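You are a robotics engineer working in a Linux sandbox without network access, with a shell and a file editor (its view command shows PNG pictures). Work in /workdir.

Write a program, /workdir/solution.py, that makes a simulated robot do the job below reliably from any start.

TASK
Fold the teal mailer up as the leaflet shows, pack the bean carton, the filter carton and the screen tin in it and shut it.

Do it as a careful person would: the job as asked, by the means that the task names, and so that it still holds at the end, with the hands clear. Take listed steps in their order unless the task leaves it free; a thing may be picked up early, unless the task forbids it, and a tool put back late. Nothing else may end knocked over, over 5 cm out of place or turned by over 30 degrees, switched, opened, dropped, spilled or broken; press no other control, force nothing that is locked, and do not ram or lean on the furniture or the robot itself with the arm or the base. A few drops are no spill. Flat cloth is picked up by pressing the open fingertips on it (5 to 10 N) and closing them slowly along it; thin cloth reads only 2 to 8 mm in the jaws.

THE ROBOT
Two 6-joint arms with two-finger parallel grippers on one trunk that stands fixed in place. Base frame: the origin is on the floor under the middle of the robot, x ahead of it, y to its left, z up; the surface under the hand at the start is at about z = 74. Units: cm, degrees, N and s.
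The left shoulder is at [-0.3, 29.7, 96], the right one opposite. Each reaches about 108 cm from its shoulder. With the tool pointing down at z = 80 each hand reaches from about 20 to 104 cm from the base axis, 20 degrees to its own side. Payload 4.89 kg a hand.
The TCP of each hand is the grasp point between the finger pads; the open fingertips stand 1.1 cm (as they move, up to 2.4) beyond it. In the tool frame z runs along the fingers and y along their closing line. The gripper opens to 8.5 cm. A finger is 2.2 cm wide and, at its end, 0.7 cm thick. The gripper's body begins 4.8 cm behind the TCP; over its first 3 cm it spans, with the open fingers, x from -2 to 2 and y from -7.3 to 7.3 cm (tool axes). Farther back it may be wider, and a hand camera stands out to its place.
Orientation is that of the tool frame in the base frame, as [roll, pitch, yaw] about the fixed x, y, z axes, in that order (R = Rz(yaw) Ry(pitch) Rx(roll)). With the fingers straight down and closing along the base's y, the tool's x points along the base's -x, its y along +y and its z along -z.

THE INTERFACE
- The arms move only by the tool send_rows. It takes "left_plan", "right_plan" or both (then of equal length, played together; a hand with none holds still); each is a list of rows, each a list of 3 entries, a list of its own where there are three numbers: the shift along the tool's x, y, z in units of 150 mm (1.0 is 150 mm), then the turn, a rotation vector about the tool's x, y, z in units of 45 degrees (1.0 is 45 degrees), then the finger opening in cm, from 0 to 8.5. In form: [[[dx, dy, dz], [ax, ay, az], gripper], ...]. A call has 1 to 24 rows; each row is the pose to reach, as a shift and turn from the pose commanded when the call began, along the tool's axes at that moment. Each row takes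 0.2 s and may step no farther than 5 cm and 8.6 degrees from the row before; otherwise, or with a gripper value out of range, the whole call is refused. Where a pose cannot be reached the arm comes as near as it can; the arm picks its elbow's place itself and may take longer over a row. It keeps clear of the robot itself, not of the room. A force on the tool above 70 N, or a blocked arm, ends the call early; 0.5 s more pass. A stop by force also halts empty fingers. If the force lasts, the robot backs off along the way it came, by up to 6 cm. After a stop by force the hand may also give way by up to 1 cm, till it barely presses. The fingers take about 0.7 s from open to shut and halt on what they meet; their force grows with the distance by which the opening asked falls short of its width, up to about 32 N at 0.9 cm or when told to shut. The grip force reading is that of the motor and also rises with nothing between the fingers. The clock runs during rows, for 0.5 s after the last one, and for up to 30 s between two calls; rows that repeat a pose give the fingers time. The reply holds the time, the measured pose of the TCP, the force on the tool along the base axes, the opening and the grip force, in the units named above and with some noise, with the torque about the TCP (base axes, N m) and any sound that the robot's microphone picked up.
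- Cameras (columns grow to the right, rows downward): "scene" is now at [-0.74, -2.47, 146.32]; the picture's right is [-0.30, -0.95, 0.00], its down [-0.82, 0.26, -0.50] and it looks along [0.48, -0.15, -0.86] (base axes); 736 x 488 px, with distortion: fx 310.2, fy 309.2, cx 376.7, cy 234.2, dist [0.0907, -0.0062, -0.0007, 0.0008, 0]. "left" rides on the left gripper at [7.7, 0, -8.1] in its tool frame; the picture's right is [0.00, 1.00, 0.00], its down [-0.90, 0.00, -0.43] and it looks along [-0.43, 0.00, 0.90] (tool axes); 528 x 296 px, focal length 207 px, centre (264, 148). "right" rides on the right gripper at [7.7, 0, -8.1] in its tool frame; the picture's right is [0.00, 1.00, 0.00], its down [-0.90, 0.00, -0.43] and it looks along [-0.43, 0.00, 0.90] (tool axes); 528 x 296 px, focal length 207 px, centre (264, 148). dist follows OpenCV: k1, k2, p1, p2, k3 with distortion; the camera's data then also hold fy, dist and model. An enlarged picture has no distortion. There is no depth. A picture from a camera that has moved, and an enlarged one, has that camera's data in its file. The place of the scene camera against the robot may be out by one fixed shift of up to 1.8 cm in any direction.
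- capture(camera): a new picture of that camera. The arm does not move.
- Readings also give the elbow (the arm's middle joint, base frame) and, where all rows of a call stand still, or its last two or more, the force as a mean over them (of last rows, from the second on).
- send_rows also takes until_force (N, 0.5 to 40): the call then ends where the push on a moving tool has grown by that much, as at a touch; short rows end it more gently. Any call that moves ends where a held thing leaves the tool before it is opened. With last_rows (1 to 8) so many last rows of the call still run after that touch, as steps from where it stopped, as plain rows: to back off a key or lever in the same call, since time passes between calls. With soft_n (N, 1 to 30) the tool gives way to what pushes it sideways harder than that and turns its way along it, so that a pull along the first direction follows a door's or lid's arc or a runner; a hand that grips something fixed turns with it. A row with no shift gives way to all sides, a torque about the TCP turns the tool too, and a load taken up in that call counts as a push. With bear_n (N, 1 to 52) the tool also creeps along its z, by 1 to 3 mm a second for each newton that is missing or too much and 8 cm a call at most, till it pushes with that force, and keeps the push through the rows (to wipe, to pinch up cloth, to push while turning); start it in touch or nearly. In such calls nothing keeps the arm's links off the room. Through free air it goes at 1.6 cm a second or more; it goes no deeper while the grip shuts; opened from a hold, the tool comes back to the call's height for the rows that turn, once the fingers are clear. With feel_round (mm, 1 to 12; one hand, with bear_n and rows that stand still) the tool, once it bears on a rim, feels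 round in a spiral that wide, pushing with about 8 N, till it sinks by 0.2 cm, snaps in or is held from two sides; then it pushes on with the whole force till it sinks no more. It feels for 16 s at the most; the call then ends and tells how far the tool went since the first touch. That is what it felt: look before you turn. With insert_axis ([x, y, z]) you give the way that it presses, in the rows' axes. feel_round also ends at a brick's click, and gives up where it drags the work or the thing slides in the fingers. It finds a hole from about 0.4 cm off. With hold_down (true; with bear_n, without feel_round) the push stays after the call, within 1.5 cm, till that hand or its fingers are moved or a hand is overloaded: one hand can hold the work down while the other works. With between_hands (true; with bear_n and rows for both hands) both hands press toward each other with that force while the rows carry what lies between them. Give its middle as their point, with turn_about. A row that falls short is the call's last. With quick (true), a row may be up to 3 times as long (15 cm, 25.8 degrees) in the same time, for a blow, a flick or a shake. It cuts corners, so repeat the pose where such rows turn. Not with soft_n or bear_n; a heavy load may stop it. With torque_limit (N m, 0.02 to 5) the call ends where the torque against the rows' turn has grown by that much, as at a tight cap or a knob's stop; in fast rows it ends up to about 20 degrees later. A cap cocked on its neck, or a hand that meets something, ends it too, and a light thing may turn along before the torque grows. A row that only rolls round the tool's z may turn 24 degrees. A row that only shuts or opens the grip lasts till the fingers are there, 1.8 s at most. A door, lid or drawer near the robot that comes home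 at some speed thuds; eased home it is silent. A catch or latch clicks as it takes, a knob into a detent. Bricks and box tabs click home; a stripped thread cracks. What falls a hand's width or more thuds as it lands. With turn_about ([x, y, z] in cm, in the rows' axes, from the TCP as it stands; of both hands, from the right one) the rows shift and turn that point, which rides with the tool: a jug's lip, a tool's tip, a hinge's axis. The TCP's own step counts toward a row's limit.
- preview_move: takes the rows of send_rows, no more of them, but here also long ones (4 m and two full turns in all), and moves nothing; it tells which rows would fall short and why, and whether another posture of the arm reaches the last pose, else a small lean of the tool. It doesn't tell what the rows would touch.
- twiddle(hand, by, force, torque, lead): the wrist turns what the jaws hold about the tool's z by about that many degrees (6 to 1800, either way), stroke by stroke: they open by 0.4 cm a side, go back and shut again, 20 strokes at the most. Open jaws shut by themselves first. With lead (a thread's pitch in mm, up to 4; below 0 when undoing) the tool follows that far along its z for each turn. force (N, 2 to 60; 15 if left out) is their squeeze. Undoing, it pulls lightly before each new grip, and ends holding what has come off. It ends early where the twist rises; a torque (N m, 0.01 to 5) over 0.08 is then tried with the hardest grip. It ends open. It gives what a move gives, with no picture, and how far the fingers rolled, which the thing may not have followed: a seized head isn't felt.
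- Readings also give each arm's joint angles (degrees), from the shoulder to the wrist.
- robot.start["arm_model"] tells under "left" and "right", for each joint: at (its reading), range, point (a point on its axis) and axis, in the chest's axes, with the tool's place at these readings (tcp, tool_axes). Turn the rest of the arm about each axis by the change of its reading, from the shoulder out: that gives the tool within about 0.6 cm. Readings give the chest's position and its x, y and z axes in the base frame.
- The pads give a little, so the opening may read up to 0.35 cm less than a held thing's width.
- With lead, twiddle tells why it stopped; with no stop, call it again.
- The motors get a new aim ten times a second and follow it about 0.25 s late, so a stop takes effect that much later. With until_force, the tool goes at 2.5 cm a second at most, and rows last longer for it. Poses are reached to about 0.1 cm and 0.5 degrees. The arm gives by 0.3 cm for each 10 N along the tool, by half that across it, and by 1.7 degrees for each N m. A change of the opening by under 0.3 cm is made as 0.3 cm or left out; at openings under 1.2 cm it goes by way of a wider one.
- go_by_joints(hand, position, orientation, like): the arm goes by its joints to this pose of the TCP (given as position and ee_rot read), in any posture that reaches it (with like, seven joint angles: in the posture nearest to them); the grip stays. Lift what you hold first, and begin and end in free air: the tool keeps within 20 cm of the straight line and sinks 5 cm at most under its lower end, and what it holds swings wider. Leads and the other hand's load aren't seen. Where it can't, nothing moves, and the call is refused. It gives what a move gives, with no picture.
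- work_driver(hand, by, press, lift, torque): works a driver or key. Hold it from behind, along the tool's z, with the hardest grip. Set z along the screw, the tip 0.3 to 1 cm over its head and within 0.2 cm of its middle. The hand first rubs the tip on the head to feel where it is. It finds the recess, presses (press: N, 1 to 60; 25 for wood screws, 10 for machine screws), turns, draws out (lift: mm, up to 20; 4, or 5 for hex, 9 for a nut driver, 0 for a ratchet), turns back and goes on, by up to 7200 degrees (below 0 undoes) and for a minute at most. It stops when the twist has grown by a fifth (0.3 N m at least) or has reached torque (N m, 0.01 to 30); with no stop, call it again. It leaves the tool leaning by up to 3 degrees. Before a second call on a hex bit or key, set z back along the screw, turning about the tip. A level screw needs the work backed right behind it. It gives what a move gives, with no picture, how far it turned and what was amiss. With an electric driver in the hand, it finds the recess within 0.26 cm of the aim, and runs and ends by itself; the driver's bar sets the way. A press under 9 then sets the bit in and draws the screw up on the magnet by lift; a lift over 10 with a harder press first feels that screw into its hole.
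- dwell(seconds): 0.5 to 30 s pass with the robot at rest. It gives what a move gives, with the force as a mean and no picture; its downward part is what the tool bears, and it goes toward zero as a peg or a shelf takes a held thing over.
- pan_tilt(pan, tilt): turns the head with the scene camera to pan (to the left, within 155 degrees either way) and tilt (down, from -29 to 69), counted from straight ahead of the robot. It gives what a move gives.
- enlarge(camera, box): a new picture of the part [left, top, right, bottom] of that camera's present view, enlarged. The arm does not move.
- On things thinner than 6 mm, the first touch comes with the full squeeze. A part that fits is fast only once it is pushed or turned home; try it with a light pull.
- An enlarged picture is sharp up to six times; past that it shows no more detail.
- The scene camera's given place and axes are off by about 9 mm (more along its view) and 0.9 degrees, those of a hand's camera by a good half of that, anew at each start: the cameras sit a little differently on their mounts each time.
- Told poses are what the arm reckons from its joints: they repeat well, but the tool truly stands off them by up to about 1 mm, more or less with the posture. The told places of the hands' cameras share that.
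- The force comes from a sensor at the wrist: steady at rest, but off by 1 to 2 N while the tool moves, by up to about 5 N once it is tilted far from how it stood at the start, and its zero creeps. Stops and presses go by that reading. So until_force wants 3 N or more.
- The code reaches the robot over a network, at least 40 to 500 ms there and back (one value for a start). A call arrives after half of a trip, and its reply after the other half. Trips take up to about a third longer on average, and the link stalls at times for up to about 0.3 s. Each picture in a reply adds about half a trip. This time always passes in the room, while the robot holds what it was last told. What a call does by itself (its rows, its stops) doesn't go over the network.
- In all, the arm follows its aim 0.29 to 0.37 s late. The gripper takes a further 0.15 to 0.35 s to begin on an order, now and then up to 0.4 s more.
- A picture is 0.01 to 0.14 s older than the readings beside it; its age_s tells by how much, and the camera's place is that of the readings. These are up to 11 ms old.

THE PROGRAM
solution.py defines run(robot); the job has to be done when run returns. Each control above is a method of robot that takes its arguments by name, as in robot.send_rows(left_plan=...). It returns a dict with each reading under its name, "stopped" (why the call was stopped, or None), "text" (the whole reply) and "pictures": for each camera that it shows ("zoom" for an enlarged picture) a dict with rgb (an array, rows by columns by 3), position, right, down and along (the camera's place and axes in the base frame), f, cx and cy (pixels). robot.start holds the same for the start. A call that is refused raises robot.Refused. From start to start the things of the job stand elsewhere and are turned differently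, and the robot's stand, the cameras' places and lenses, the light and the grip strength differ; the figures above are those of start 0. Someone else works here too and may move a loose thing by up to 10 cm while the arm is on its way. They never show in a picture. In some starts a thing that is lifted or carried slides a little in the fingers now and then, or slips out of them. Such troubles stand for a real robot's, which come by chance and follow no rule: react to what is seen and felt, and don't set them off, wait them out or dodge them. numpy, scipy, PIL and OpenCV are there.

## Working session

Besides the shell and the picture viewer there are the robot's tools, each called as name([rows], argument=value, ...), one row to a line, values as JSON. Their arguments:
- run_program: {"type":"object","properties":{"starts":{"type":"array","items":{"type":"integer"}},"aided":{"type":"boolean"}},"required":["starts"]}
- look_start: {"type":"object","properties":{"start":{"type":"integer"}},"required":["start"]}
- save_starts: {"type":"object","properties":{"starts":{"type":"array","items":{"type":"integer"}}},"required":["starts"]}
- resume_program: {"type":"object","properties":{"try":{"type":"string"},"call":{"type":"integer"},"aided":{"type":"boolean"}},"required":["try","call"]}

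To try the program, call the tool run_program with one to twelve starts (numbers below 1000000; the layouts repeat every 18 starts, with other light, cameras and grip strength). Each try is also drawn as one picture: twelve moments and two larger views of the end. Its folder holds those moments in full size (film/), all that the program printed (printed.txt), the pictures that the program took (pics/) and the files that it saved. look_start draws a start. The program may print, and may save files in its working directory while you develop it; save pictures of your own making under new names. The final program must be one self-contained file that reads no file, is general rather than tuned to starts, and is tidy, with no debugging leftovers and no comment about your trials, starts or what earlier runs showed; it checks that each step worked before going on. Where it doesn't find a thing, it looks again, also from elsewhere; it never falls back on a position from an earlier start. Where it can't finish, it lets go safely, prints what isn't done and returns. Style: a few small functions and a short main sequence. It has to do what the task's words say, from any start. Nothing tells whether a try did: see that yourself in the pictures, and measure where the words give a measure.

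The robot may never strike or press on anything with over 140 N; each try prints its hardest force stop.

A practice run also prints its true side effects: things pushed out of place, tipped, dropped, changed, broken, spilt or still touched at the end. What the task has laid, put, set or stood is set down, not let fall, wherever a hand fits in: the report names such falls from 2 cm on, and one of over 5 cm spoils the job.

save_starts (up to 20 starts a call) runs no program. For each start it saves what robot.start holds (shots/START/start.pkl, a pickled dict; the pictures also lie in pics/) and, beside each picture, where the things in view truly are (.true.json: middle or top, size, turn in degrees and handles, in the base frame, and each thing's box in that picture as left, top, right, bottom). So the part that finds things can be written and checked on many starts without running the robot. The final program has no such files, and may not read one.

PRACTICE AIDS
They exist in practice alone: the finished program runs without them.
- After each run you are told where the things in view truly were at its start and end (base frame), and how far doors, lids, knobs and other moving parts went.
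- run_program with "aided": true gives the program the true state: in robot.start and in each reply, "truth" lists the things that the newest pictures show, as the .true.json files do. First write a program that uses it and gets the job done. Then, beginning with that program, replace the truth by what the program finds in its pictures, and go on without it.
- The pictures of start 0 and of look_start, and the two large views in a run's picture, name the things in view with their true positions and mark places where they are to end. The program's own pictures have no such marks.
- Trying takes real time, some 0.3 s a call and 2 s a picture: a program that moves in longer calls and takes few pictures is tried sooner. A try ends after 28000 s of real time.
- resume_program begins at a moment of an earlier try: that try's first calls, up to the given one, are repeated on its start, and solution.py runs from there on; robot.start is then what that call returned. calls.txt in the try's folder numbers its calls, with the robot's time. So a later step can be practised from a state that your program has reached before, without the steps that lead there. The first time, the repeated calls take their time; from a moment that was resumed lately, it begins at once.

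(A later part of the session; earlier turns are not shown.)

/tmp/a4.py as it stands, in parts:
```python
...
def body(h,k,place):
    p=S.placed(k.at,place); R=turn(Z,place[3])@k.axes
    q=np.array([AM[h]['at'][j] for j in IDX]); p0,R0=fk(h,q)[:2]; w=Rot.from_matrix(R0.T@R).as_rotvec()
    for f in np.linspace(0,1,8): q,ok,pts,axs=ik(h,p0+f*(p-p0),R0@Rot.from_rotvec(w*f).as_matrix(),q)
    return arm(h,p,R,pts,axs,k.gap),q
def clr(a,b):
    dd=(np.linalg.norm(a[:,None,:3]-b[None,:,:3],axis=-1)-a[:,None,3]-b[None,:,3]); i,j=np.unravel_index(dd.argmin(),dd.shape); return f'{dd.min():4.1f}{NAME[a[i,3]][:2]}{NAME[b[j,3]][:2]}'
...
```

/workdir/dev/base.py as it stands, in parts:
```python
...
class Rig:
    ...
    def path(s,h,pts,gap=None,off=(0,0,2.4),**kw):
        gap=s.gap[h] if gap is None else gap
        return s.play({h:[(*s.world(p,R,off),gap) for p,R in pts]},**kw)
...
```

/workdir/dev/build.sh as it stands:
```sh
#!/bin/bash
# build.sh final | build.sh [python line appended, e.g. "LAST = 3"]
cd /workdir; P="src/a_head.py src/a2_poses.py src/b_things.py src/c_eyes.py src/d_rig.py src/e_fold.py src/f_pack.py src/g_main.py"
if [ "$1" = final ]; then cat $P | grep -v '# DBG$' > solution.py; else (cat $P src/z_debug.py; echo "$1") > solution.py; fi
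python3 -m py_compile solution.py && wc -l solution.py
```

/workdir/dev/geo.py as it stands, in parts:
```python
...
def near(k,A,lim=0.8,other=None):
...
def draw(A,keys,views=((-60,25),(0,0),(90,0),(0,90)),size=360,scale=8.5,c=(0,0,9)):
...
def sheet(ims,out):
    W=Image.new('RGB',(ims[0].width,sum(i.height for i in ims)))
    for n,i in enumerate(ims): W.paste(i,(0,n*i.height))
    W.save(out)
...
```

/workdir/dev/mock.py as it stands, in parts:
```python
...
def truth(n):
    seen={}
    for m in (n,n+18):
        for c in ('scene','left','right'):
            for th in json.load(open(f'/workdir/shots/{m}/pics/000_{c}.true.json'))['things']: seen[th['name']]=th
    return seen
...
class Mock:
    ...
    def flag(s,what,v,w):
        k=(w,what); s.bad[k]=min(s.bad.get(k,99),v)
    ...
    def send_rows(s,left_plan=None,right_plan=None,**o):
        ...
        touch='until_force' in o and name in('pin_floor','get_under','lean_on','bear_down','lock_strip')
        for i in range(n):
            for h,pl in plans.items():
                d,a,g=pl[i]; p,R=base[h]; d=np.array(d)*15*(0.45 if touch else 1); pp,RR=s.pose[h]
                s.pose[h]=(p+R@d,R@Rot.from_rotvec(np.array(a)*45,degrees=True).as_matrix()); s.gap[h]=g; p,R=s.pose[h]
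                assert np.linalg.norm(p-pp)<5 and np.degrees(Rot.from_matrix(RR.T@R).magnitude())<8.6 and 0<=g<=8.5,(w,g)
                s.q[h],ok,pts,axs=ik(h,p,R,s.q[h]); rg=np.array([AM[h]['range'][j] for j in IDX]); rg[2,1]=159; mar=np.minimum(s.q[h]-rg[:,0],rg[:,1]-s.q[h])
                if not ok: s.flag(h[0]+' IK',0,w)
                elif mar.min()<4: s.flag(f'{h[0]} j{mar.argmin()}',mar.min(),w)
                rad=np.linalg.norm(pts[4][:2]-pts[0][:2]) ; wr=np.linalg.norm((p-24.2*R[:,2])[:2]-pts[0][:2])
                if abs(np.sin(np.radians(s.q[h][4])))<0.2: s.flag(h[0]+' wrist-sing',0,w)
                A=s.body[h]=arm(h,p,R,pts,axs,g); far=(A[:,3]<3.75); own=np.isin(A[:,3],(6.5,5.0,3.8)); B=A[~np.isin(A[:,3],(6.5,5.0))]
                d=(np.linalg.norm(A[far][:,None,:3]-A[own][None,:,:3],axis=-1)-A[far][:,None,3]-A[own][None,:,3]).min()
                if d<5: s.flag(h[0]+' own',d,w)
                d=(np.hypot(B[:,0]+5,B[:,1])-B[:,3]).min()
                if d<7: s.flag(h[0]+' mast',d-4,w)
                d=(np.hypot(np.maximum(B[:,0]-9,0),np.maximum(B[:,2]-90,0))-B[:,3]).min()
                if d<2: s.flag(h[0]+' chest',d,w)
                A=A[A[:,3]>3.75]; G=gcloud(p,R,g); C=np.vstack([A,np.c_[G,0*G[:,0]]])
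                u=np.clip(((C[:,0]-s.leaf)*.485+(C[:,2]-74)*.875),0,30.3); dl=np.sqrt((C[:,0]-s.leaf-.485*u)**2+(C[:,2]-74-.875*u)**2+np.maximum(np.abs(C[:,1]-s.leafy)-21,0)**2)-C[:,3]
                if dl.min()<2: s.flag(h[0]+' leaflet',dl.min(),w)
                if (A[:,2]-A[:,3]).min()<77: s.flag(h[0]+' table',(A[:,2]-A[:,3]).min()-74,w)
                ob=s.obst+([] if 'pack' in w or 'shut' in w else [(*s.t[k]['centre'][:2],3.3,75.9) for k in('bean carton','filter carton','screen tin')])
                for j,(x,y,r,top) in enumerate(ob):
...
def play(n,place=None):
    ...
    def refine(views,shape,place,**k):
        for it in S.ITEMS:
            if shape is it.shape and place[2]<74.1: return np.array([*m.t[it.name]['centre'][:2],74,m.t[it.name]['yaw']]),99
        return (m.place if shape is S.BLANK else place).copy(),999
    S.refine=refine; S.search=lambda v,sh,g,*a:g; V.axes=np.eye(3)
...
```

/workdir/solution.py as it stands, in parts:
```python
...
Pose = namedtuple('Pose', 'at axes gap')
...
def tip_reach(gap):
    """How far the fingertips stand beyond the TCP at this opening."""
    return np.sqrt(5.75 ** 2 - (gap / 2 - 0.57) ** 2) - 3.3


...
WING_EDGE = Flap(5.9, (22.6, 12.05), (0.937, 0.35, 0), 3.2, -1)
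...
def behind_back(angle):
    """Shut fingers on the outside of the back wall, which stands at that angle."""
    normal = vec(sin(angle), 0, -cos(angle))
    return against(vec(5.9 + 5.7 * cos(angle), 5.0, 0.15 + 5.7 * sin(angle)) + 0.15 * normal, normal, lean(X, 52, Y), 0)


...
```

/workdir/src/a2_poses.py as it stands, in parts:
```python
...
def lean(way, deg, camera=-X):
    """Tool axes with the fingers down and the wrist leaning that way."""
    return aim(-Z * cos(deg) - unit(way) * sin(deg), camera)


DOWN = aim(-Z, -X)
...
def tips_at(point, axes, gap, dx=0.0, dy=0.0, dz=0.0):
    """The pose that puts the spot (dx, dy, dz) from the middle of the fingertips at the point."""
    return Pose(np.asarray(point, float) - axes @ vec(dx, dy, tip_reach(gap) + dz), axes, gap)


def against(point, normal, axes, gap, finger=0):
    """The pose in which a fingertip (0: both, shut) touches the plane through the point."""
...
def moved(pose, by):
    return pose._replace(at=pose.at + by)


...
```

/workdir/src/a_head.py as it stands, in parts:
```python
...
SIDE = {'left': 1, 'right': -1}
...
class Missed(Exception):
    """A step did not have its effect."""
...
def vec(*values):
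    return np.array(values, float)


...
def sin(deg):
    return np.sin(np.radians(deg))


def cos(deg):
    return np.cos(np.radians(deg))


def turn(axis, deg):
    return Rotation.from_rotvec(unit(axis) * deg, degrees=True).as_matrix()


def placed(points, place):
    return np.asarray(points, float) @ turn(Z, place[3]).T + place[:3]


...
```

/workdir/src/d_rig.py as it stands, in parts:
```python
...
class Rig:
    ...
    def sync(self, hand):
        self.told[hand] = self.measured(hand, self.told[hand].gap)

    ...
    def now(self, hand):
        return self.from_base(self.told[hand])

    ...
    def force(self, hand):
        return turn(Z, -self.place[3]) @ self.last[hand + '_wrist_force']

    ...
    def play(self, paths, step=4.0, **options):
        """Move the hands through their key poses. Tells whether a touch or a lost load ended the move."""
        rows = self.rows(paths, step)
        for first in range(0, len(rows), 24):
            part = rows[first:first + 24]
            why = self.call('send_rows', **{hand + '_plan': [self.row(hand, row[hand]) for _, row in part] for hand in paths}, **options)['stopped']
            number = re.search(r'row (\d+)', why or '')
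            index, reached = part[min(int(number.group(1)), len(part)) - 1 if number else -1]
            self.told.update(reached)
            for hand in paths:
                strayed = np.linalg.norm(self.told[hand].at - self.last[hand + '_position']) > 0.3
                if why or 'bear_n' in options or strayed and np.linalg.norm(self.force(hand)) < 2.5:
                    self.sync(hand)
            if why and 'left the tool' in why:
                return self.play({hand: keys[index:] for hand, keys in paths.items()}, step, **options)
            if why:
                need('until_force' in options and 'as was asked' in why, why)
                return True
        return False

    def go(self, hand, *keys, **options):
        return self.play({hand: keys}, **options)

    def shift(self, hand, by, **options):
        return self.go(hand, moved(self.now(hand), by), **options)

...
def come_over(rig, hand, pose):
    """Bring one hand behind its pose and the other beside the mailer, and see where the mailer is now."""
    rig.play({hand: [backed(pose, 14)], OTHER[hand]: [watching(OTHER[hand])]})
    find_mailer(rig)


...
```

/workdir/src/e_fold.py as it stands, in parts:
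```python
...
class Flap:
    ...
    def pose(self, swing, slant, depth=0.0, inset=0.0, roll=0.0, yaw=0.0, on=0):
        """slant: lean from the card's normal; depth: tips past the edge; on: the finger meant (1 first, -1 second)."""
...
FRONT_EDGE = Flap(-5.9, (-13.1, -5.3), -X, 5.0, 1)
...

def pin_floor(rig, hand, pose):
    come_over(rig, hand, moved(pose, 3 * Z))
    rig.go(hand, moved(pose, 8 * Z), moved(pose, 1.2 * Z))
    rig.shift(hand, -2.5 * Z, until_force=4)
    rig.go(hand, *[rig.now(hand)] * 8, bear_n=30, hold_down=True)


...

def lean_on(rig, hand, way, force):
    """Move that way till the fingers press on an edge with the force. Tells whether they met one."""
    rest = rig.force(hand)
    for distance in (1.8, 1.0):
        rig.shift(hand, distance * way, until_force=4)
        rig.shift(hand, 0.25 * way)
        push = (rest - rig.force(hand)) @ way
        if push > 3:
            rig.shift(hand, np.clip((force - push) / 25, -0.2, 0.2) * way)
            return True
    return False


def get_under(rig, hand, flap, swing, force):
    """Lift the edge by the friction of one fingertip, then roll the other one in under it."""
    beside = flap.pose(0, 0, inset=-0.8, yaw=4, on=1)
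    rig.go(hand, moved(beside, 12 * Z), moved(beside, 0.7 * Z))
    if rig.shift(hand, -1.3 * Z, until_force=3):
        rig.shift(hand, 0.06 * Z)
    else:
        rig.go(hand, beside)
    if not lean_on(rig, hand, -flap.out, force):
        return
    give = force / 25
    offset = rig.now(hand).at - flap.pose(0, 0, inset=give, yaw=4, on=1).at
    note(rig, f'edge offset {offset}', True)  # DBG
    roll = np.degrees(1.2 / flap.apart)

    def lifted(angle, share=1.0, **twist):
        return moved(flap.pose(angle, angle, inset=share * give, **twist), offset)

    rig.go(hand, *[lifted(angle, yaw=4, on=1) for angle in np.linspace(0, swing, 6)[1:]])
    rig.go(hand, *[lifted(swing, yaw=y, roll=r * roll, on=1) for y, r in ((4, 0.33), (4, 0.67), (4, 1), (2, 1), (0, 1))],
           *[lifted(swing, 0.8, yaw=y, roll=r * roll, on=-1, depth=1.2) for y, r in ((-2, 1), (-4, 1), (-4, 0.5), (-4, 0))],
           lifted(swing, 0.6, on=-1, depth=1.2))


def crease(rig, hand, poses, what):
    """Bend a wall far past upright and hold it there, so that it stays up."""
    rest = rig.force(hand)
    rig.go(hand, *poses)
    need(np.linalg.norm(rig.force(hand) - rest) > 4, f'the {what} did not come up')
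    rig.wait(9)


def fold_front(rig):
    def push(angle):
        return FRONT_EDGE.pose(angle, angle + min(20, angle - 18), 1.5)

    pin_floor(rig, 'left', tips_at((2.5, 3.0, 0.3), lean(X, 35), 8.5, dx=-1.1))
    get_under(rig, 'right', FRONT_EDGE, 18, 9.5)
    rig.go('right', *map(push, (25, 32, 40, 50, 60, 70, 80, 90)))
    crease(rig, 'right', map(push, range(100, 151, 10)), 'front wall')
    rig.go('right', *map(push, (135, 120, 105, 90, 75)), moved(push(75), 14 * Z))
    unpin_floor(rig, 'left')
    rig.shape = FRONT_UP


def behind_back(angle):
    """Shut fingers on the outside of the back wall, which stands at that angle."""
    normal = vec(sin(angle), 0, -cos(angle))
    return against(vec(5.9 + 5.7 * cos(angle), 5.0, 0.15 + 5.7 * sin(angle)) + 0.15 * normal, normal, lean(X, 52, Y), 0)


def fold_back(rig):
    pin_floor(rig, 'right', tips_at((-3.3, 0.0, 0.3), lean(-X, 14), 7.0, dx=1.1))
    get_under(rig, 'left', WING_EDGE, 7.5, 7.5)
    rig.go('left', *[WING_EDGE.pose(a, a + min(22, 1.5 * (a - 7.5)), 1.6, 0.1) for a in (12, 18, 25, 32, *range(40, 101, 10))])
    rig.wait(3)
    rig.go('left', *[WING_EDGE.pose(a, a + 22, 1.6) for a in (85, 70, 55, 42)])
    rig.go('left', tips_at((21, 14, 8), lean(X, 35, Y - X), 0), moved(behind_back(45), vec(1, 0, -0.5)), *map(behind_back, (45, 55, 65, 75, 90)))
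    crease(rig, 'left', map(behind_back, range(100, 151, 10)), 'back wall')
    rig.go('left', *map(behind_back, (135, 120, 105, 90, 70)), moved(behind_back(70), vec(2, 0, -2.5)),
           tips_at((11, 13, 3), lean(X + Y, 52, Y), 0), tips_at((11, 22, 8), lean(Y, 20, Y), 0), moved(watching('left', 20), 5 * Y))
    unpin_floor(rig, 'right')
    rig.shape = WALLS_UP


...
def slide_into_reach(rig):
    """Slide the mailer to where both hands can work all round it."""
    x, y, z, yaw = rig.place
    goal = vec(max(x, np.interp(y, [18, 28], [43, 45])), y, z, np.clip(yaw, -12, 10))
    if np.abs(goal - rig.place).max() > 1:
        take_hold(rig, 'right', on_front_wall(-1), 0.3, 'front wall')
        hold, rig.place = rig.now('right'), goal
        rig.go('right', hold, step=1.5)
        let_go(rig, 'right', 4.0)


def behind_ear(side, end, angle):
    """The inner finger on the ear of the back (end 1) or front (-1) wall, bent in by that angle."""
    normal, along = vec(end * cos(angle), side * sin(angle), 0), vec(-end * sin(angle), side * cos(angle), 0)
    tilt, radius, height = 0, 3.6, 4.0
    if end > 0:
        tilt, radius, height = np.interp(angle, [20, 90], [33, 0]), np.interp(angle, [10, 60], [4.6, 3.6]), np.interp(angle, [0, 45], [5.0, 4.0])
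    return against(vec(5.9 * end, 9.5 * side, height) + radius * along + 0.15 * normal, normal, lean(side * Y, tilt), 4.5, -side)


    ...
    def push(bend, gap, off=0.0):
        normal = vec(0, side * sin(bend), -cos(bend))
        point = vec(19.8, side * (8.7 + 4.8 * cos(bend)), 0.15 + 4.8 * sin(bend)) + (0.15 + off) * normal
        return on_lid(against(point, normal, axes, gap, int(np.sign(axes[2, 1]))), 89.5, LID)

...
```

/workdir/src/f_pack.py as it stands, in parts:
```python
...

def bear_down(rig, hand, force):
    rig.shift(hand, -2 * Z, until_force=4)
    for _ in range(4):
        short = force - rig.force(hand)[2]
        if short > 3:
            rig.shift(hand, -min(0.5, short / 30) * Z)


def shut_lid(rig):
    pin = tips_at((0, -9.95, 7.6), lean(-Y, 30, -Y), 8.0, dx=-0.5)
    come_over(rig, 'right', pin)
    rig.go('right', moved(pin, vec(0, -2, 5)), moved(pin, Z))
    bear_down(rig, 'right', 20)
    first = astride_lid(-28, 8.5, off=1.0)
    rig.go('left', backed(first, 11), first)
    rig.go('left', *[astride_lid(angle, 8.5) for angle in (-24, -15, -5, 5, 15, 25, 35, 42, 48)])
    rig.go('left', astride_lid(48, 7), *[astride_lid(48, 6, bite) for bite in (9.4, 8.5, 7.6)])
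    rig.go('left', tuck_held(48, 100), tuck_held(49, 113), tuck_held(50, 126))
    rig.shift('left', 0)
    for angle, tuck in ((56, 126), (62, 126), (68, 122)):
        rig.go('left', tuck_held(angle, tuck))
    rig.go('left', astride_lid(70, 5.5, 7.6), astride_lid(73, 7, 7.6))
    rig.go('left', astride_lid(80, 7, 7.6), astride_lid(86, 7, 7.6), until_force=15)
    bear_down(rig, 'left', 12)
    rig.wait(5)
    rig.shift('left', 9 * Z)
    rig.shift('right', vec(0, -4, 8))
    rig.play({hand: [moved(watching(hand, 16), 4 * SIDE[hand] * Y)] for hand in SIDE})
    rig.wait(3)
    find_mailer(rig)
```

```bash
cd /workdir; cat > /tmp/a5.py <<'E'
exec(open('/tmp/a4.py').read().split("if __name__")[0])
for place in (vec(34.3,27.3,74,0),vec(34.3,27.3,74,10),vec(35.3,27.3,74,20),vec(37,27.3,74,30),vec(34.3,22.3,74,0),vec(41.1,25.8,74,-16),vec(40.8,27.4,74,3),vec(38.2,20.2,74,7),vec(36.6,3.5,74,-21),vec(37,11.6,74,8)):
    print(place)
    beside=F.pose(0,0,inset=-.8,yaw=4,on=1)
    keys=[moved(beside,4*Z),beside,F.pose(18,18,roll=10)]+[F.pose(a,a+e,1.5) for e in (0,10,20) for a in (30,50,90,150)]
    RB=[body('right',k,place)[0] for k in keys]
    for az,ln,y in ((0,35,3),(-20,35,3)):
        L,q=body('left',tips_at((2.5,y,.3),lean(turn(Z,az)@X,ln,turn(Z,az)@-X),8.5,dx=-1.1),place)
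        print(az,ln,q[:3].round(),*[clr(L,r) for r in RB])
E
python3 /tmp/a5.py; python3 - <<'E'
import sys; sys.path.insert(0,'/workdir/dev')
from mock import *
for n in range(18):
    t=truth(n); m=t['teal mailer']; c=np.array(m['centre'][:2]); print(n,c,m['yaw']+90,[ (np.array(t[k]['centre'][:2])-c).round(0).tolist() for k in('bean carton','filter carton','screen tin')], 'leaf',round(Mock(n).leaf-c[0],1))
E
```

```text
[34.3 27.3 74.   0. ]
0 35 [ -2.  22. 128.] -0.3shca  2.0shw3  2.5shca  2.4shca  2.2shca  5.4shca  2.0cali -0.2upw3  0.3upw3  3.0upw3  2.9cali -3.2shw3 -1.8upw3  0.0upw3  4.0cali
-20 35 [  4.  23. 127.]  1.0shca  2.9upw3  3.7shca  3.7shca  3.8shca  5.5cali  0.6w2w2  0.4upw3  0.9upw3  3.7upw3  3.1cali -1.9upw3 -1.6upw3  0.6upw3  4.2cali
[34.3 27.3 74.  10. ]
0 35 [ -6.  21. 130.]  0.9shca  2.5shw3  4.3shca  3.4shca  3.1shca  5.4cali  2.0cali  1.3shw3  2.9shw3  4.9upw3  2.9cali -1.6shw3 -0.0shw3  2.9upw3  4.0cali
-20 35 [  0.  22. 128.]  2.1shca  4.4shw3  5.4shca  4.7shca  4.6shca  5.5cali  1.2w2w2  3.1upw3  3.3upw3  5.4upw3  3.1cali -0.1shw3  1.7shw3  3.1upw3  4.2cali
[35.3 27.3 74.  20. ]
0 35 [ -9.  20. 131.]  4.0shca  4.8shw3  7.5shca  6.1shca  5.8shca  5.4cali  2.0cali  3.9shw3  5.2shw3  6.6cali  2.9cali  1.9shw3  3.0shw3  5.9shw3  4.0cali
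-20 35 [ -3.  22. 128.]  5.1shca  6.6shw3  8.5shca  7.3shca  7.2shca  5.5cali  1.9w2w2  5.5shw3  6.6upw3  6.7cali  3.1cali  3.2shw3  4.5shw3  6.4upw3  4.2cali
[37.  27.3 74.  30. ]
0 35 [-13.  20. 132.]  8.1shca  8.2shw3 11.4shca  9.3shw3  9.5shca  5.4cali  2.0cali  7.6shw3  8.5shw3  6.6cali  2.9cali  6.2shw3  6.9shw3  7.7cali  4.0cali
-20 35 [ -6.  22. 128.]  9.1shca  9.8shw3 12.5shca 10.9shca  9.8cali  5.5cali  2.2cali  9.1shw3 10.1shw3  6.7cali  3.1cali  7.4shw3  8.3shw3  7.9cali  4.2cali
[34.3 22.3 74.   0. ]
0 35 [  4.  24. 125.]  2.7shca  5.4shw3  6.1shca  5.3shca  5.4shca  5.4cali  2.0cali  4.0shw3  4.4upw3  6.5upw3  2.9cali  0.6shw2  2.5shw3  4.1upw3  4.0cali
-20 35 [ 10.  25. 123.]  4.1shca  6.5upw3  7.3shca  6.7shca  7.0shca  5.5cali  1.2w2w2  4.4upw3  4.7upw3  6.7cali  3.1cali  2.2shw2  2.9upw3  4.4upw3  4.2cali
[ 41.1  25.8  74.  -16. ]
0 35 [  5.  30. 114.]  3.6upw3  5.6upw3  6.5upw3  6.2upw3  6.6upw3  5.4cali  2.0cali  2.5upw3  2.9upw3  5.8upw3  2.9cali -0.7upw3 -0.3upw3  2.4upw3  4.0cali
-20 35 [ 10.  30. 115.]  4.6upw3  6.6upw3  7.2upw3  7.2upw3  7.6upw3  5.4w2w3  0.2w2w2  3.5upw3  3.9upw3  6.7cali  3.1cali  0.4upw3  0.7upw3  3.4upw3  4.2cali
[40.8 27.4 74.   3. ]
0 35 [ -3.  28. 118.]  4.8shca  6.8upw3  7.6shca  7.4upw3  7.9upw3  5.4cali  2.0cali  4.2upw3  4.6upw3  6.6cali  2.9cali  1.7upw3  2.1upw3  4.2upw3  4.0cali
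-20 35 [  2.  28. 117.]  5.6upw3  7.4upw3  9.0shca  8.0upw3  8.3upw3  5.5cali  0.7w2w2  4.7upw3  5.0upw3  6.7cali  3.1cali  2.1upw3  2.4upw3  4.6upw3  4.2cali
[38.2 20.2 74.   7. ]
0 35 [  4.  27. 120.]  8.6shca 10.5shca 11.9shca 10.9shca  9.7cali  5.4cali  2.0cali  9.5upw3  9.6upw3  6.6cali  2.9cali  6.9shw2  8.3upw3  7.7cali  4.0cali
-20 35 [ 10.  28. 117.]  9.9upw3 11.4upw3 12.5cali 11.2caha  9.8cali  5.5cali  1.9w2w2  9.6upw3  9.6upw3  6.7cali  3.1cali  8.4shw2  8.3upw3  7.9cali  4.2cali
[ 36.6   3.5  74.  -21. ]
0 35 [29. 37. 99.] 12.8cali 12.7caha 12.4cali 11.0caha  9.7cali  5.4cali  2.0cali 12.6cali 10.7cali  6.6cali  2.9cali 11.2upw3 11.1upw3  7.7cali  4.0cali
-20 35 [34. 38. 97.] 12.8upw3 12.8caha 12.5cali 11.2caha  9.8cali  5.5cali  1.6w2w2 12.6upw3 10.9cali  6.7cali  3.1cali 11.0upw3 10.8upw3  7.9cali  4.2cali
[37.  11.6 74.   8. ]
0 35 [ 14.  29. 116.] 12.8cali 12.7caha 12.4cali 11.0caha  9.7cali  5.4cali  2.0cali 12.6cali 10.7cali  6.6cali  2.9cali 13.6cali 11.7cali  7.7cali  4.0cali
-20 35 [ 19.  31. 112.] 12.9cali 12.8caha 12.5cali 11.2caha  9.8cali  5.5cali  2.2cali 12.7cali 10.9cali  6.7cali  3.1cali 13.7cali 11.8cali  7.9cali  4.2cali
0 [36.6  3.5] -21.0 [[-4.0, -34.0], [6.0, -30.0], [19.0, -35.0]] leaf 37.4
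1 [45.8 -4.3] 17.0 [[-6.0, -29.0], [14.0, -29.0], [22.0, -18.0]] leaf 35.2
2 [34.7 18.6] 15.0 [[4.0, -42.0], [19.0, -34.0], [5.0, -34.0]] leaf 38.7
3 [53.8 15.4] 21.0 [[-6.0, -31.0], [13.0, -31.0], [20.0, -15.0]] leaf 33.7
4 [34.3 27.3] -25.0 [[7.0, -40.0], [24.0, -27.0], [12.0, -30.0]] leaf 33.8
5 [56.6  9.1] 26.0 [[-13.0, -24.0], [-2.0, -33.0], [22.0, -29.0]] leaf 34.4
6 [45.7 12.1] -13.0 [[-8.0, -37.0], [11.0, -26.0], [6.0, -44.0]] leaf 31.8
7 [38.2 20.2] 7.0 [[3.0, -34.0], [13.0, -31.0], [17.0, -16.0]] leaf 34.8
8 [44.  18.3] 4.0 [[-0.0, -38.0], [30.0, -23.0], [17.0, -31.0]] leaf 39.0
9 [37.  11.6] 8.0 [[13.0, -33.0], [11.0, -42.0], [-3.0, -36.0]] leaf 44.0
10 [45.3  8.1] 18.0 [[-6.0, -31.0], [26.0, -27.0], [4.0, -40.0]] leaf 38.7
11 [53.9 26.1] 12.0 [[-0.0, -41.0], [-8.0, -27.0], [17.0, -22.0]] leaf 37.1
12 [52.1  4.2] 3.0 [[-13.0, -23.0], [17.0, -33.0], [2.0, -34.0]] leaf 30.4
13 [41.1 25.8] -16.0 [[18.0, -27.0], [-4.0, -35.0], [9.0, -39.0]] leaf 36.8
14 [45.3 11.8] 5.0 [[25.0, -39.0], [13.0, -28.0], [3.0, -32.0]] leaf 38.2
15 [43.  11.9] -10.0 [[-12.0, -35.0], [8.0, -27.0], [-14.0, -21.0]] leaf 31.8
16 [40.8 27.4] 3.0 [[5.0, -39.0], [14.0, -29.0], [18.0, -40.0]] leaf 34.0
17 [42.7  2.4] 8.0 [[-3.0, -33.0], [15.0, -19.0], [20.0, -31.0]] leaf 35.6
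```

```bash
cd /workdir; cat > dev/sweep.py <<'E'
import sys; sys.path.insert(0,'/workdir/dev'); sys.path.insert(0,'/workdir')
import geo, numpy as np
from solution import *
from scipy.spatial.transform import Rotation as Rot
np.set_printoptions(precision=1,suppress=True,linewidth=220)
def between(a,b,n):
    w=Rot.from_matrix(a.axes.T@b.axes).as_rotvec()
    return [Pose(a.at+f*(b.at-a.at),a.axes@Rot.from_rotvec(f*w).as_matrix(),a.gap+(b.gap-a.gap)*min(1,2*f)) for f in np.arange(1,n+1)/n]
def sweep(keys,A,n=4,lim=0.6):
    for i,(a,b) in enumerate(zip(keys,keys[1:])):
        for k in between(a,b,n):
            r=geo.near(k,A,lim)
            if r: print(i,k.at+k.axes[:,2]*tip_reach(k.gap),r)
E
cat > /tmp/a6.py <<'E'
exec(open('/workdir/dev/sweep.py').read())
A=dict(bw=40,l=5,fw=86)
print('new'); sweep([WING_EDGE.pose(42,64,1.6),tips_at((21, 14, 8), lean(X, 35, Y - X), 0), moved(behind_back(45), vec(1, 0, -0.5)),behind_back(45)],A)
print('old'); sweep([WING_EDGE.pose(42,64,1.6),tips_at((22, 14, 8), lean(X, 35, Y - X), 0), moved(behind_back(45), vec(4, 0, -0.5)),behind_back(45)],A)
geo.sheet([geo.draw(A,[k],c=(14,5,10),views=((-60,25),(90,0),(0,90))) for k in (WING_EDGE.pose(42,64,1.6),tips_at((21, 14, 8), lean(X, 35, Y - X), 0),behind_back(45))],'/tmp/s.png')
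E
python3 /tmp/a6.py; grep -l "rest" runs/0*/printed.txt | head -30 | tr '\n' ' '
```

```text
new
0 [19.3 12.2  9. ] llw/fol-:0.5
0 [19.8 12.8  8.7] tf/cpl-:0.6
1 [18.7 11.7  6.6] l/cpl-:0.5 tf/cpl-:0.5
1 [16.5  9.4  5.3] l/cpl-:-0.1 l/heel-:-0.1 l/palm:0.1 tf/drv-:-0.1 tf/base:-0.1 tf/cpl-:0.1 llw/cpl-:-0.1 llw/heel-:-0.1 llw/palm:0.2
1 [14.3  7.2  3.9] l/palm:-0.1 l/cpl-:-0.1 l/heel-:-0.1 tf/base:-0.1 tf/drv-:-0.1 tf/palm:-0.1 llw/palm:-0.1 llw/heel-:0.4
1 [12.   5.   2.6] bw/fol-:0.5 l/cpl-:-0.1 l/heel-:-0.1 l/palm:-0.1 tf/base:-0.1 llw/base:0.1
2 [11.8  5.   2.7] bw/fol-:0.2 l/palm:-0.1 l/heel-:-0.1 l/cpl-:-0.1 tf/base:-0.1 llw/base:0.0
2 [11.5  5.   2.8] bw/fol-:-0.1 l/drv-:-0.1 l/cpl-:-0.1 l/palm:-0.1 tf/base:-0.1 llw/base:-0.0 llw/cam:0.4
2 [11.3  5.   3. ] bw/fol-:-0.1 bw/pad-:0.4 l/heel-:-0.1 l/palm:-0.1 l/cpl-:-0.1 tf/base:-0.1 llw/base:0.1 llw/cam:0.1
2 [11.   5.   3.1] bw/fol-:-0.1 bw/pad-:0.1 l/fol-:-0.1 l/heel-:-0.1 l/palm:-0.1 tf/base:-0.1 tf/small:0.4 tf/cam:0.5 llw/cam:-0.1 llw/base:-0.0
old
1 [20.2 11.7  6.6] tf/cpl-:0.1 tf/drv-:0.3
1 [18.5  9.4  5.3] l/cpl-:0.0 tf/cpl-:-0.1 tf/drv-:-0.1 llw/cpl-:0.5
1 [16.8  7.2  3.9] l/cpl-:-0.1 l/drv-:0.1 tf/cpl-:-0.1 tf/drv-:-0.1
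1 [15.   5.   2.6] l/drv-:-0.1 l/cpl-:-0.1 tf/drv-:0.1 tf/cpl-:0.4
2 [14.   5.   2.7] l/cpl-:-0.1 l/drv-:-0.1 l/heel-:0.6 tf/drv-:0.2
2 [13.   5.   2.8] l/cpl-:-0.1 l/drv-:-0.1 l/heel-:-0.1 tf/base:0.2 tf/drv-:0.3 llw/base:0.3
2 [12.  5.  3.] bw/fol-:0.2 l/palm:-0.1 l/heel-:-0.1 l/cpl-:-0.1 tf/base:-0.1 tf/drv-:0.5 tf/palm:0.6 llw/base:0.0
2 [11.   5.   3.1] bw/fol-:-0.1 bw/pad-:0.1 l/fol-:-0.1 l/heel-:-0.1 l/palm:-0.1 tf/base:-0.1 tf/small:0.4 tf/cam:0.5 llw/cam:-0.1 llw/base:-0.0
runs/007_start12/printed.txt runs/014_start6/printed.txt runs/015_start6/printed.txt runs/015_start9/printed.txt runs/016_start14/printed.txt runs/017_start14/printed.txt runs/019_start14/printed.txt runs/020_start14/printed.txt runs/021_start14/printed.txt runs/022_start14/printed.txt runs/023_start14/printed.txt runs/024_start14/printed.txt runs/025_start14/printed.txt 
```

View /tmp/s.png

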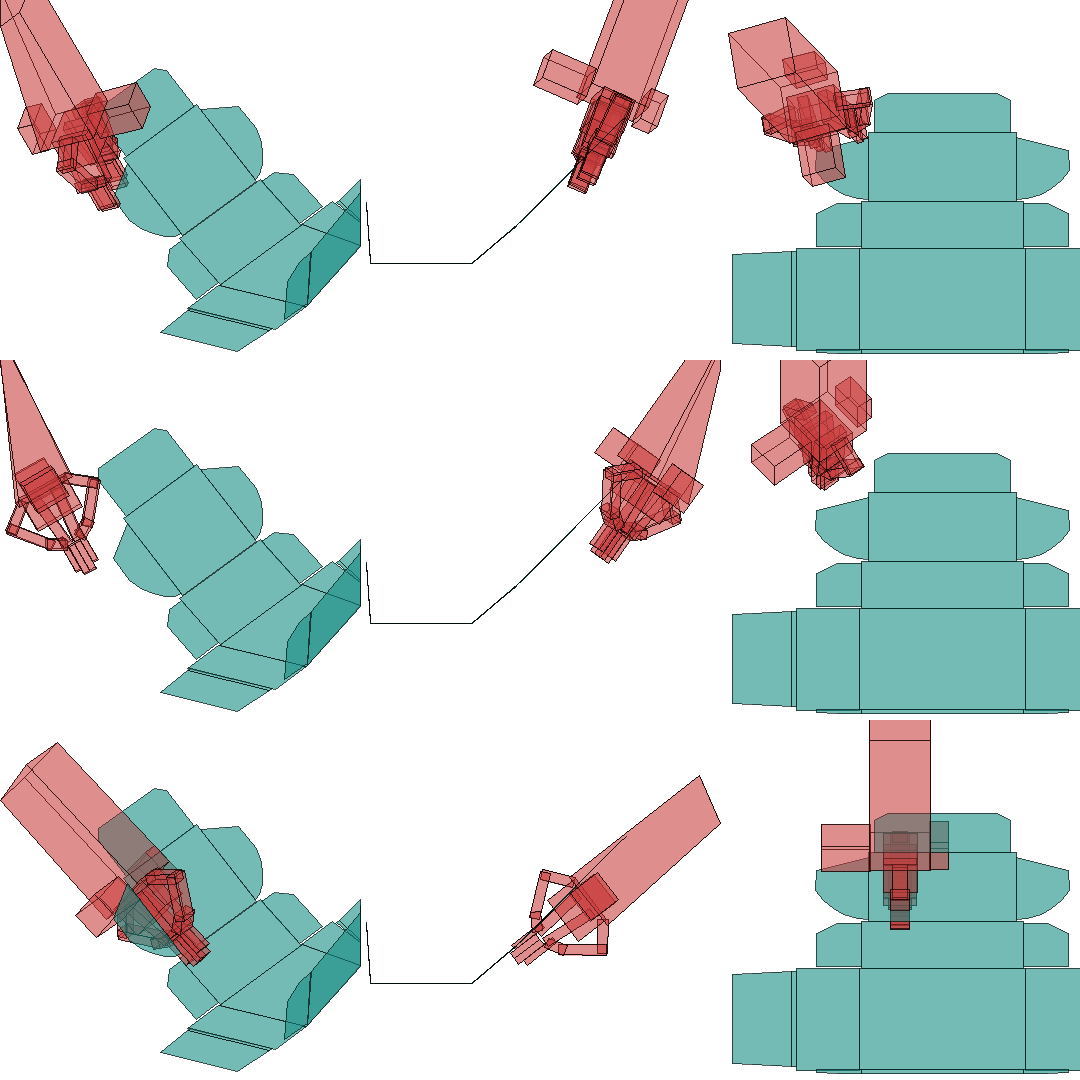

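```bash
cd /workdir; python3 - <<'E'
p='src/d_rig.py'; s=open(p).read()
s=s.replace("""            if why and 'left the tool' in why:
""","""            if 'out of reach' in self.last['text']:
                for hand in paths:
                    self.sync(hand)
                raise Missed('a pose is out of reach')
            if why and 'left the tool' in why:
""")
open(p,'w').write(s)
p='src/e_fold.py'; s=open(p).read()
s=s.replace("""def lean_on(rig""","""def slide(rig, goal):
    \"\"\"Move the mailer over the table with two fingertips pressed on its floor.\"\"\"
    if np.abs(goal - rig.place).max() > 1:
        on_floor = tips_at((0, 0, 0.3), DOWN, 8.5)
        come_over(rig, 'right', on_floor)
        rig.go('right', moved(on_floor, 10 * Z), moved(on_floor, Z))
        bear_down(rig, 'right', 14)
        hold, rig.place = rig.now('right'), goal
        rig.go('right', hold, step=1.5)
        rig.shift('right', 12 * Z)


def lean_on(rig""")
s=s.replace("""def pin_floor(rig""","""def bear_down(rig, hand, force):
    rig.shift(hand, -2 * Z, until_force=4)
    for _ in range(4):
        short = force - rig.force(hand)[2]
        if short > 3:
            rig.shift(hand, -min(0.5, short / 30) * Z)


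def pin_floor(rig""")
s=s.replace("rig.go(hand, moved(beside, 12 * Z), moved(beside, 0.7 * Z))","rig.go(hand, moved(beside, vec(0, 14 * SIDE[hand], 8)), moved(beside, 3 * Z), moved(beside, 0.7 * Z))")
s=s.replace("""        return FRONT_EDGE.pose(angle, angle + min(20, angle - 18), 1.5)

""","""        return FRONT_EDGE.pose(angle, 1.15 * angle - 3, 1.5)

    x, y, _ = placed(FRONT_EDGE.spot, rig.place)
    if x < 24 and y > 21:  # The right wrist would meet the left shoulder there.
        slide(rig, np.r_[rig.place[:3], 18])
""")
s=s.replace("moved(push(75), 14 * Z))","moved(push(75), vec(0, -2, 4)), tips_at((-9, -16, 14), DOWN, 5.0))")
i=s.index("def behind_back"); j=s.index("    crease(rig, 'left', map(behind_back")
s=s[:i]+'''def behind_back(angle, radius=5.7, y=5.0):
    """Shut fingers on the outside of the back wall, which stands at that angle, or of the lid above it."""
    normal = vec(sin(angle), 0, -cos(angle))
    return against(vec(5.9 + radius * cos(angle), y, 0.15 + radius * sin(angle)) + 0.15 * normal, normal, lean(X, 52, Y), 0)


def fold_back(rig):
    """Raise lid and back wall by the edge of a wing, then slide down their outside to the wall."""
    pin_floor(rig, 'right', tips_at((-3.3, 0.0, 0.3), lean(-X, 14), 7.0, dx=1.1))
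    get_under(rig, 'left', WING_EDGE, 7.5, 7.5)
    rig.go('left', *[WING_EDGE.pose(a, a + min(22, 1.5 * (a - 7.5)), 1.6, 0.1) for a in (12, 18, 25, 32, 40, 50, 60, 70, 80)])
    rig.go('left', WING_EDGE.pose(85, 115, 3.0), behind_back(85, 13, 10.5), behind_back(85, 11, 7), behind_back(85), behind_back(92))
'''+s[j:]
i=s.index("    goal = vec(max(x, np.interp"); j=s.index("def behind_ear")
s=s[:i]+"    slide(rig, vec(max(x, np.interp(y, [18, 28], [43, 45])), y, z, np.clip(yaw, -7, 10)))\n\n\n"+s[j:]
open(p,'w').write(s)
p='src/f_pack.py'; s=open(p).read()
i=s.index("def bear_down"); j=s.index("def shut_lid")
s=s[:i]+s[j:]
open(p,'w').write(s)
E
dev/build.sh final; python3 dev/mock.py; cat > /tmp/a6.py <<'E'
exec(open('/workdir/dev/sweep.py').read())
A=dict(bw=76,l=12,fw=86)
sweep([WING_EDGE.pose(80,102,1.6,.1),WING_EDGE.pose(85, 115, 3.0), behind_back(85, 13, 10.5), behind_back(85, 11, 7), behind_back(85)],A,6)
E
python3 /tmp/a6.py
```

```text
913 solution.py
time [485, 482, 485, 483, 498, 483, 483, 485, 480, 483, 485, 485, 477, 483, 476, 483, 485, 476] calls 232
fold_front:560>get_under:524 r chest : 0(0.0) 4(-1.7)
fold_front:560>get_under:524 arms shoulder-cam : 4(-3.5)
fold_front:560>get_under:524 r mast : 4(-2.1) 13(0.6) 16(1.9)
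fold_front:560>get_under:524 arms upper-w3 : 4(-1.9)
fold_front:560>get_under:524 arms upper-w2 : 4(-0.2)
fold_front:560>get_under:525 r mast : 4(-2.2) 13(0.5) 16(1.8)
fold_front:560>get_under:525 r chest : 4(0.7)
fold_front:560>get_under:525 arms upper-w2 : 4(1.0)
fold_front:560>get_under:526 r mast : 4(-2.2) 13(0.5) 16(1.8)
fold_front:560>get_under:526 r chest : 4(0.7)
fold_front:560>get_under:526 arms upper-w2 : 4(0.9)
fold_front:560>lean_on:512 r mast : 4(-2.0) 13(0.8) 16(2.0)
fold_front:560>lean_on:512 r chest : 4(1.4)
fold_front:560>lean_on:512 arms upper-w2 : 4(1.6)
fold_front:560>lean_on:513 r mast : 4(-1.9) 13(0.9) 16(2.1)
fold_front:560>lean_on:513 r chest : 4(1.6)
fold_front:560>lean_on:513 arms upper-w2 : 4(1.9)
fold_front:560>lean_on:516 r mast : 4(-1.9) 13(0.9) 16(2.1)
fold_front:560>lean_on:516 r chest : 4(1.7)
fold_front:560>lean_on:516 arms upper-w2 : 4(1.9)
fold_front:560>get_under:538 r mast : 4(-1.8) 13(0.9) 16(2.1)
fold_front:560>get_under:538 r chest : 4(1.7)
fold_front:560>get_under:538 arms upper-w2 : 4(1.3)
fold_front:560>get_under:539 r mast : 4(-1.5) 13(1.1) 16(2.3)
fold_front:560>get_under:539 r chest : 4(0.6)
fold_front:560>get_under:539 arms upper-w3 : 4(0.4)
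fold_front:560>get_under:539 arms upper-w2 : 4(1.7)
fold_front:561 r mast : 4(-1.5) 13(1.1) 16(2.3)
fold_front:561 r chest : 4(1.8)
fold_front:561 arms upper-w2 : 4(1.2)
fold_front:561 arms upper-w3 : 4(0.7)
fold_front:562>crease:547 r mast : 4(-0.6) 13(2.1) 16(2.9)
fold_front:562>crease:547 arms upper-w3 : 4(1.8)
fold_front:563 r mast : 4(-0.3) 13(2.0)
fold_front:563 arms upper-w3 : 4(-1.3)
fold_front:563 arms shoulder-cam : 4(1.7)
fold_front:564>unpin_floor:491 arms shoulder-cam : 4(1.7)
fold_front:564>unpin_floor:493 arms shoulder-cam : 4(1.7)
fold_back:576>come_over:438 arms shoulder-cam : 4(1.6)
fold_back:576>come_over:438 r mast : 4(0.1) 13(2.0) 16(2.7)
fold_back:576>pin_floor:485 r mast : 4(-0.5) 13(2.0) 16(2.3)
fold_back:576>pin_floor:485 arms shoulder-cam : 4(2.1)
fold_back:576>pin_floor:485 arms shoulder-w2 : 4(0.2)
fold_back:576>pin_floor:486 r mast : 4(-0.5) 13(2.7) 16(2.7)
fold_back:576>pin_floor:486 arms shoulder-w2 : 4(-0.3)
fold_back:576>pin_floor:487 r mast : 4(-0.5) 13(2.7) 16(2.7)
fold_back:576>pin_floor:487 arms shoulder-w2 : 4(-0.3)
fold_back:577>get_under:524 arms shoulder-w2 : 4(0.0)
fold_back:581 l mast : 2(0.9)
fold_back:581 arms upper-w2 : 4(2.3)
fold_back:581 arms upper-w3 : 4(0.7)
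fold_back:581 arms shoulder-w2 : 4(-1.1)
fold_back:583>unpin_floor:491 r mast : 4(-0.4) 13(2.5) 16(2.5)
fold_back:583>unpin_floor:491 arms shoulder-w2 : 4(0.7)
fold_back:583>unpin_floor:493 r mast : 4(-0.2) 13(2.4) 16(2.5)
fold_back:583>unpin_floor:493 arms shoulder-cam : 4(2.1)
slide_into_reach:596>come_over:438 l mast : 2(2.5)
slide_into_reach:596>come_over:438 r mast : 4(1.4)
fold_ears:610>take_hold:445 l j2 : 2(4.0)
fold_ears:610>take_hold:446 l j2 : 2(4.0)
fold_ears:613 l j2 : 2(0.5) 7(1.5) 8(3.9)
fold_ears:613 r item9 : 7(0.0)
fold_ears:613 r item8 : 17(0.2)
fold_ears:623>let_go:401 l j2 : 2(4.0)
fold_right_side:696>take_hold:445 l j2 : 2(4.0)
fold_right_side:696>take_hold:446 l j2 : 2(4.0)
fold_right_side:697>raise_strip:657 r j2 : 0(3.6)
fold_right_side:697>raise_strip:657 l j2 : 2(1.2) 7(3.4)
fold_right_side:697>raise_strip:658 l j2 : 2(1.7) 7(3.6)
fold_right_side:698>let_go:401 l j2 : 2(4.0)
fold_left_side:711>raise_strip:657 l j2 : 9(3.6) 10(3.9) 17(1.3)
fold_left_side:711>raise_strip:658 l j2 : 9(3.4) 10(4.0) 17(1.9)
fold_left_side:711>raise_strip:659 l j2 : 17(3.3)
fold_tuck:739 l j2 : 2(3.4)
pack:834>pick_up:811 r j2 : 0(2.6)
pack:834>pick_up:812 r j2 : 0(1.4)
pack:834>pick_up:813 r j2 : 0(1.4)
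pack:834>pick_up:812 r glass6 : 0(2.1) 12(2.1) 14(2.2)
pack:834>pick_up:811 r glass2 : 1(1.8) 6(2.4) 9(0.6) 12(0.0)
pack:834>pick_up:812 r glass2 : 1(1.8) 6(2.4) 7(1.8) 9(0.6) 12(0.0)
pack:834>pick_up:813 r glass2 : 1(2.2) 7(1.8) 9(0.9) 12(0.0)
pack:834>pick_up:811 r glass6 : 12(2.1)
pack:834>pick_up:813 r glass6 : 12(2.3)
pack:834>pick_up:805 r glass2 : 12(2.4)
pack:836 r j2 : 0(3.0)
pack:836 r glass2 : 9(1.1) 12(0.5)
0 [ 9.4 11.3 14.4] l/pad-:0.6 llw/pad+:0.2 llw/pad-:0.4 llw/fol+:0.5
0 [ 9.2 11.2 14.2] l/pad-:0.4 l/fol-:0.5 llw/pad+:0.0 llw/pad-:0.2 llw/fol+:0.3
0 [ 9.  11.1 14. ] l/pad-:0.2 l/fol-:0.3 llw/pad+:-0.1 llw/pad-:-0.1 llw/fol+:0.1
0 [ 8.7 11.  13.8] l/fol-:0.0 l/pad-:0.1 llw/pad+:-0.1 llw/pad-:-0.1 llw/fol+:-0.1
0 [ 8.5 10.9 13.6] l/fol-:-0.1 l/pad-:-0.0 llw/pad-:-0.1 llw/pad+:-0.1 llw/fol+:-0.1
0 [ 8.2 10.8 13.5] l/fol-:-0.1 l/pad-:-0.1 llw/fol-:-0.1 llw/pad+:-0.1 llw/fol+:-0.1
1 [ 8.  10.7 13.4] l/fol-:-0.0 l/pad-:0.1 llw/pad-:-0.1 llw/fol-:-0.1 llw/pad+:-0.1
1 [ 7.9 10.6 13.3] l/fol-:0.1 l/pad-:0.2 llw/pad-:-0.1 llw/pad+:-0.1 llw/fol-:-0.1
1 [ 7.8 10.5 13.3] l/fol-:0.3 l/pad-:0.4 llw/pad-:-0.1 llw/pad+:-0.1 llw/fol-:-0.1
1 [ 7.8 10.5 13.2] l/fol-:0.1 l/pad-:0.3 llw/pad+:-0.1 llw/fol-:-0.1 llw/pad-:-0.1
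1 [ 7.7 10.5 13.1] l/fol-:0.3 l/pad-:0.4 l/pad+:0.6 llw/fol-:-0.1 llw/pad-:-0.1 llw/pad+:-0.1
1 [ 7.7 10.5 13. ] l/pad-:0.6 l/fol-:0.6 l/pad+:0.6 llw/pad-:-0.1 llw/fol-:-0.1 llw/pad+:-0.1
2 [ 7.7  9.9 12.7] l/fol-:-0.0 l/pad+:-0.0 l/pad-:-0.0 llw/fol-:-0.1 llw/pad+:-0.1 llw/pad-:-0.1
2 [ 7.7  9.3 12.4] l/pad+:-0.1 l/fol-:-0.1 l/pad-:-0.1 llw/pad+:-0.1 llw/fol-:-0.1 llw/pad-:-0.1
2 [ 7.6  8.8 12. ] l/pad+:-0.1 l/pad-:-0.1 l/fol-:-0.1 llw/pad+:-0.1 llw/pad-:-0.1 llw/fol-:-0.1
2 [ 7.6  8.2 11.7] l/pad+:-0.1 l/pad-:-0.1 l/fol-:-0.1 llw/pad+:-0.1 llw/pad-:-0.1 llw/fol-:-0.1
2 [ 7.6  7.6 11.4] l/fol-:-0.1 l/pad+:-0.1 l/pad-:-0.1 llw/fol-:-0.1 llw/pad+:-0.1 llw/pad-:-0.1
2 [ 7.6  7.  11. ] l/fol-:-0.1 l/pad-:-0.1 l/pad+:-0.1 llw/fol-:0.5 llw/pad-:0.5 llw/pad+:0.5
3 [ 7.5  6.7 10.2] l/fol-:-0.1 l/pad-:-0.1 l/pad+:-0.1
3 [7.4 6.3 9.3] l/pad+:-0.1 l/pad-:-0.1 l/fol-:-0.1
3 [7.3 6.  8.4] bw/pad+:0.4 l/fol-:-0.1 l/pad+:-0.1 l/pad-:-0.1
3 [7.2 5.7 7.5] bw/pad+:-0.1 bw/pad-:0.4 bw/fol+:0.5 l/pad+:-0.1 l/pad-:-0.1 l/fol-:-0.1
3 [7.2 5.3 6.6] bw/pad+:-0.1 bw/pad-:-0.1 bw/fol-:0.5 l/pad-:-0.1 l/fol-:-0.1 l/pad+:0.0
3 [7.1 5.  5.8] bw/pad+:-0.1 bw/pad-:-0.1 bw/fol-:-0.1 l/fol-:-0.1 l/pad-:-0.1
```

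```bash
cd /workdir; python3 - <<'E'
p='dev/mock.py'; s=open(p).read()
s=s.replace("if d<7: s.flag(h[0]+' mast',d-4,w)","if d<4: s.flag(h[0]+' mast',d,w)")
s=s.replace("return (m.place if shape is S.BLANK else place).copy(),999","return (m.place if shape is S.BLANK and m.calls<3 else place).copy(),999")
s=s.replace("elif mar.min()<4:","elif mar.min()<3:")
open(p,'w').write(s)
p='src/e_fold.py'; s=open(p).read()
s=s.replace("max(x, np.interp(y, [18, 28], [43, 45]))","max(x, 45)")
open(p,'w').write(s)
E
dev/build.sh final; python3 dev/mock.py | grep -v pack:
```

```text
913 solution.py
time [485, 482, 485, 483, 496, 483, 483, 485, 480, 483, 485, 485, 477, 483, 476, 483, 485, 482] calls 232
fold_front:560>get_under:524 r chest : 0(0.0)
fold_back:576>come_over:438 arms shoulder-cam : 4(-1.8)
fold_back:576>come_over:438 l mast : 4(3.0)
fold_back:576>pin_floor:485 arms shoulder-cam : 4(-2.8)
fold_back:576>pin_floor:485 arms shoulder-w3 : 4(-1.0)
fold_back:576>pin_floor:486 arms shoulder-w3 : 4(-1.2)
fold_back:576>pin_floor:487 arms shoulder-w3 : 4(-1.2)
fold_back:577>get_under:524 arms shoulder-w3 : 4(-1.1)
fold_back:577>get_under:524 arms shoulder-w2 : 4(-0.3)
fold_back:577>get_under:525 arms shoulder-w2 : 4(1.7)
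fold_back:577>get_under:526 arms shoulder-w2 : 4(1.7)
fold_back:577>lean_on:512 arms shoulder-w2 : 4(1.8)
fold_back:577>lean_on:513 arms shoulder-w2 : 4(1.8)
fold_back:577>lean_on:516 arms shoulder-w2 : 4(1.8)
fold_back:577>get_under:538 arms shoulder-w2 : 4(1.5)
fold_back:577>get_under:539 arms shoulder-w2 : 4(0.1)
fold_back:578 arms shoulder-w2 : 4(-0.1)
fold_back:579 arms shoulder-w2 : 4(0.1)
fold_back:581 arms shoulder-w2 : 4(-0.2)
fold_back:581 arms shoulder-w3 : 4(-1.8)
fold_back:583>unpin_floor:491 arms shoulder-w3 : 4(-1.3)
fold_back:583>unpin_floor:493 arms shoulder-w3 : 4(-0.7)
fold_back:583>unpin_floor:493 arms shoulder-cam : 4(-1.0)
slide_into_reach:596>come_over:438 arms shoulder-cam : 4(-1.2)
slide_into_reach:596>come_over:438 l mast : 4(3.0)
slide_into_reach:596>slide:501 arms shoulder-cam : 4(0.9)
fold_ears:613 l j2 : 4(2.1)
fold_ears:613 r item9 : 7(0.0)
fold_ears:613 r item8 : 17(0.0)
fold_right_side:697>raise_strip:657 r item8 : 0(0.2)
fold_right_side:697>raise_strip:657 r item9 : 4(0.1)
```

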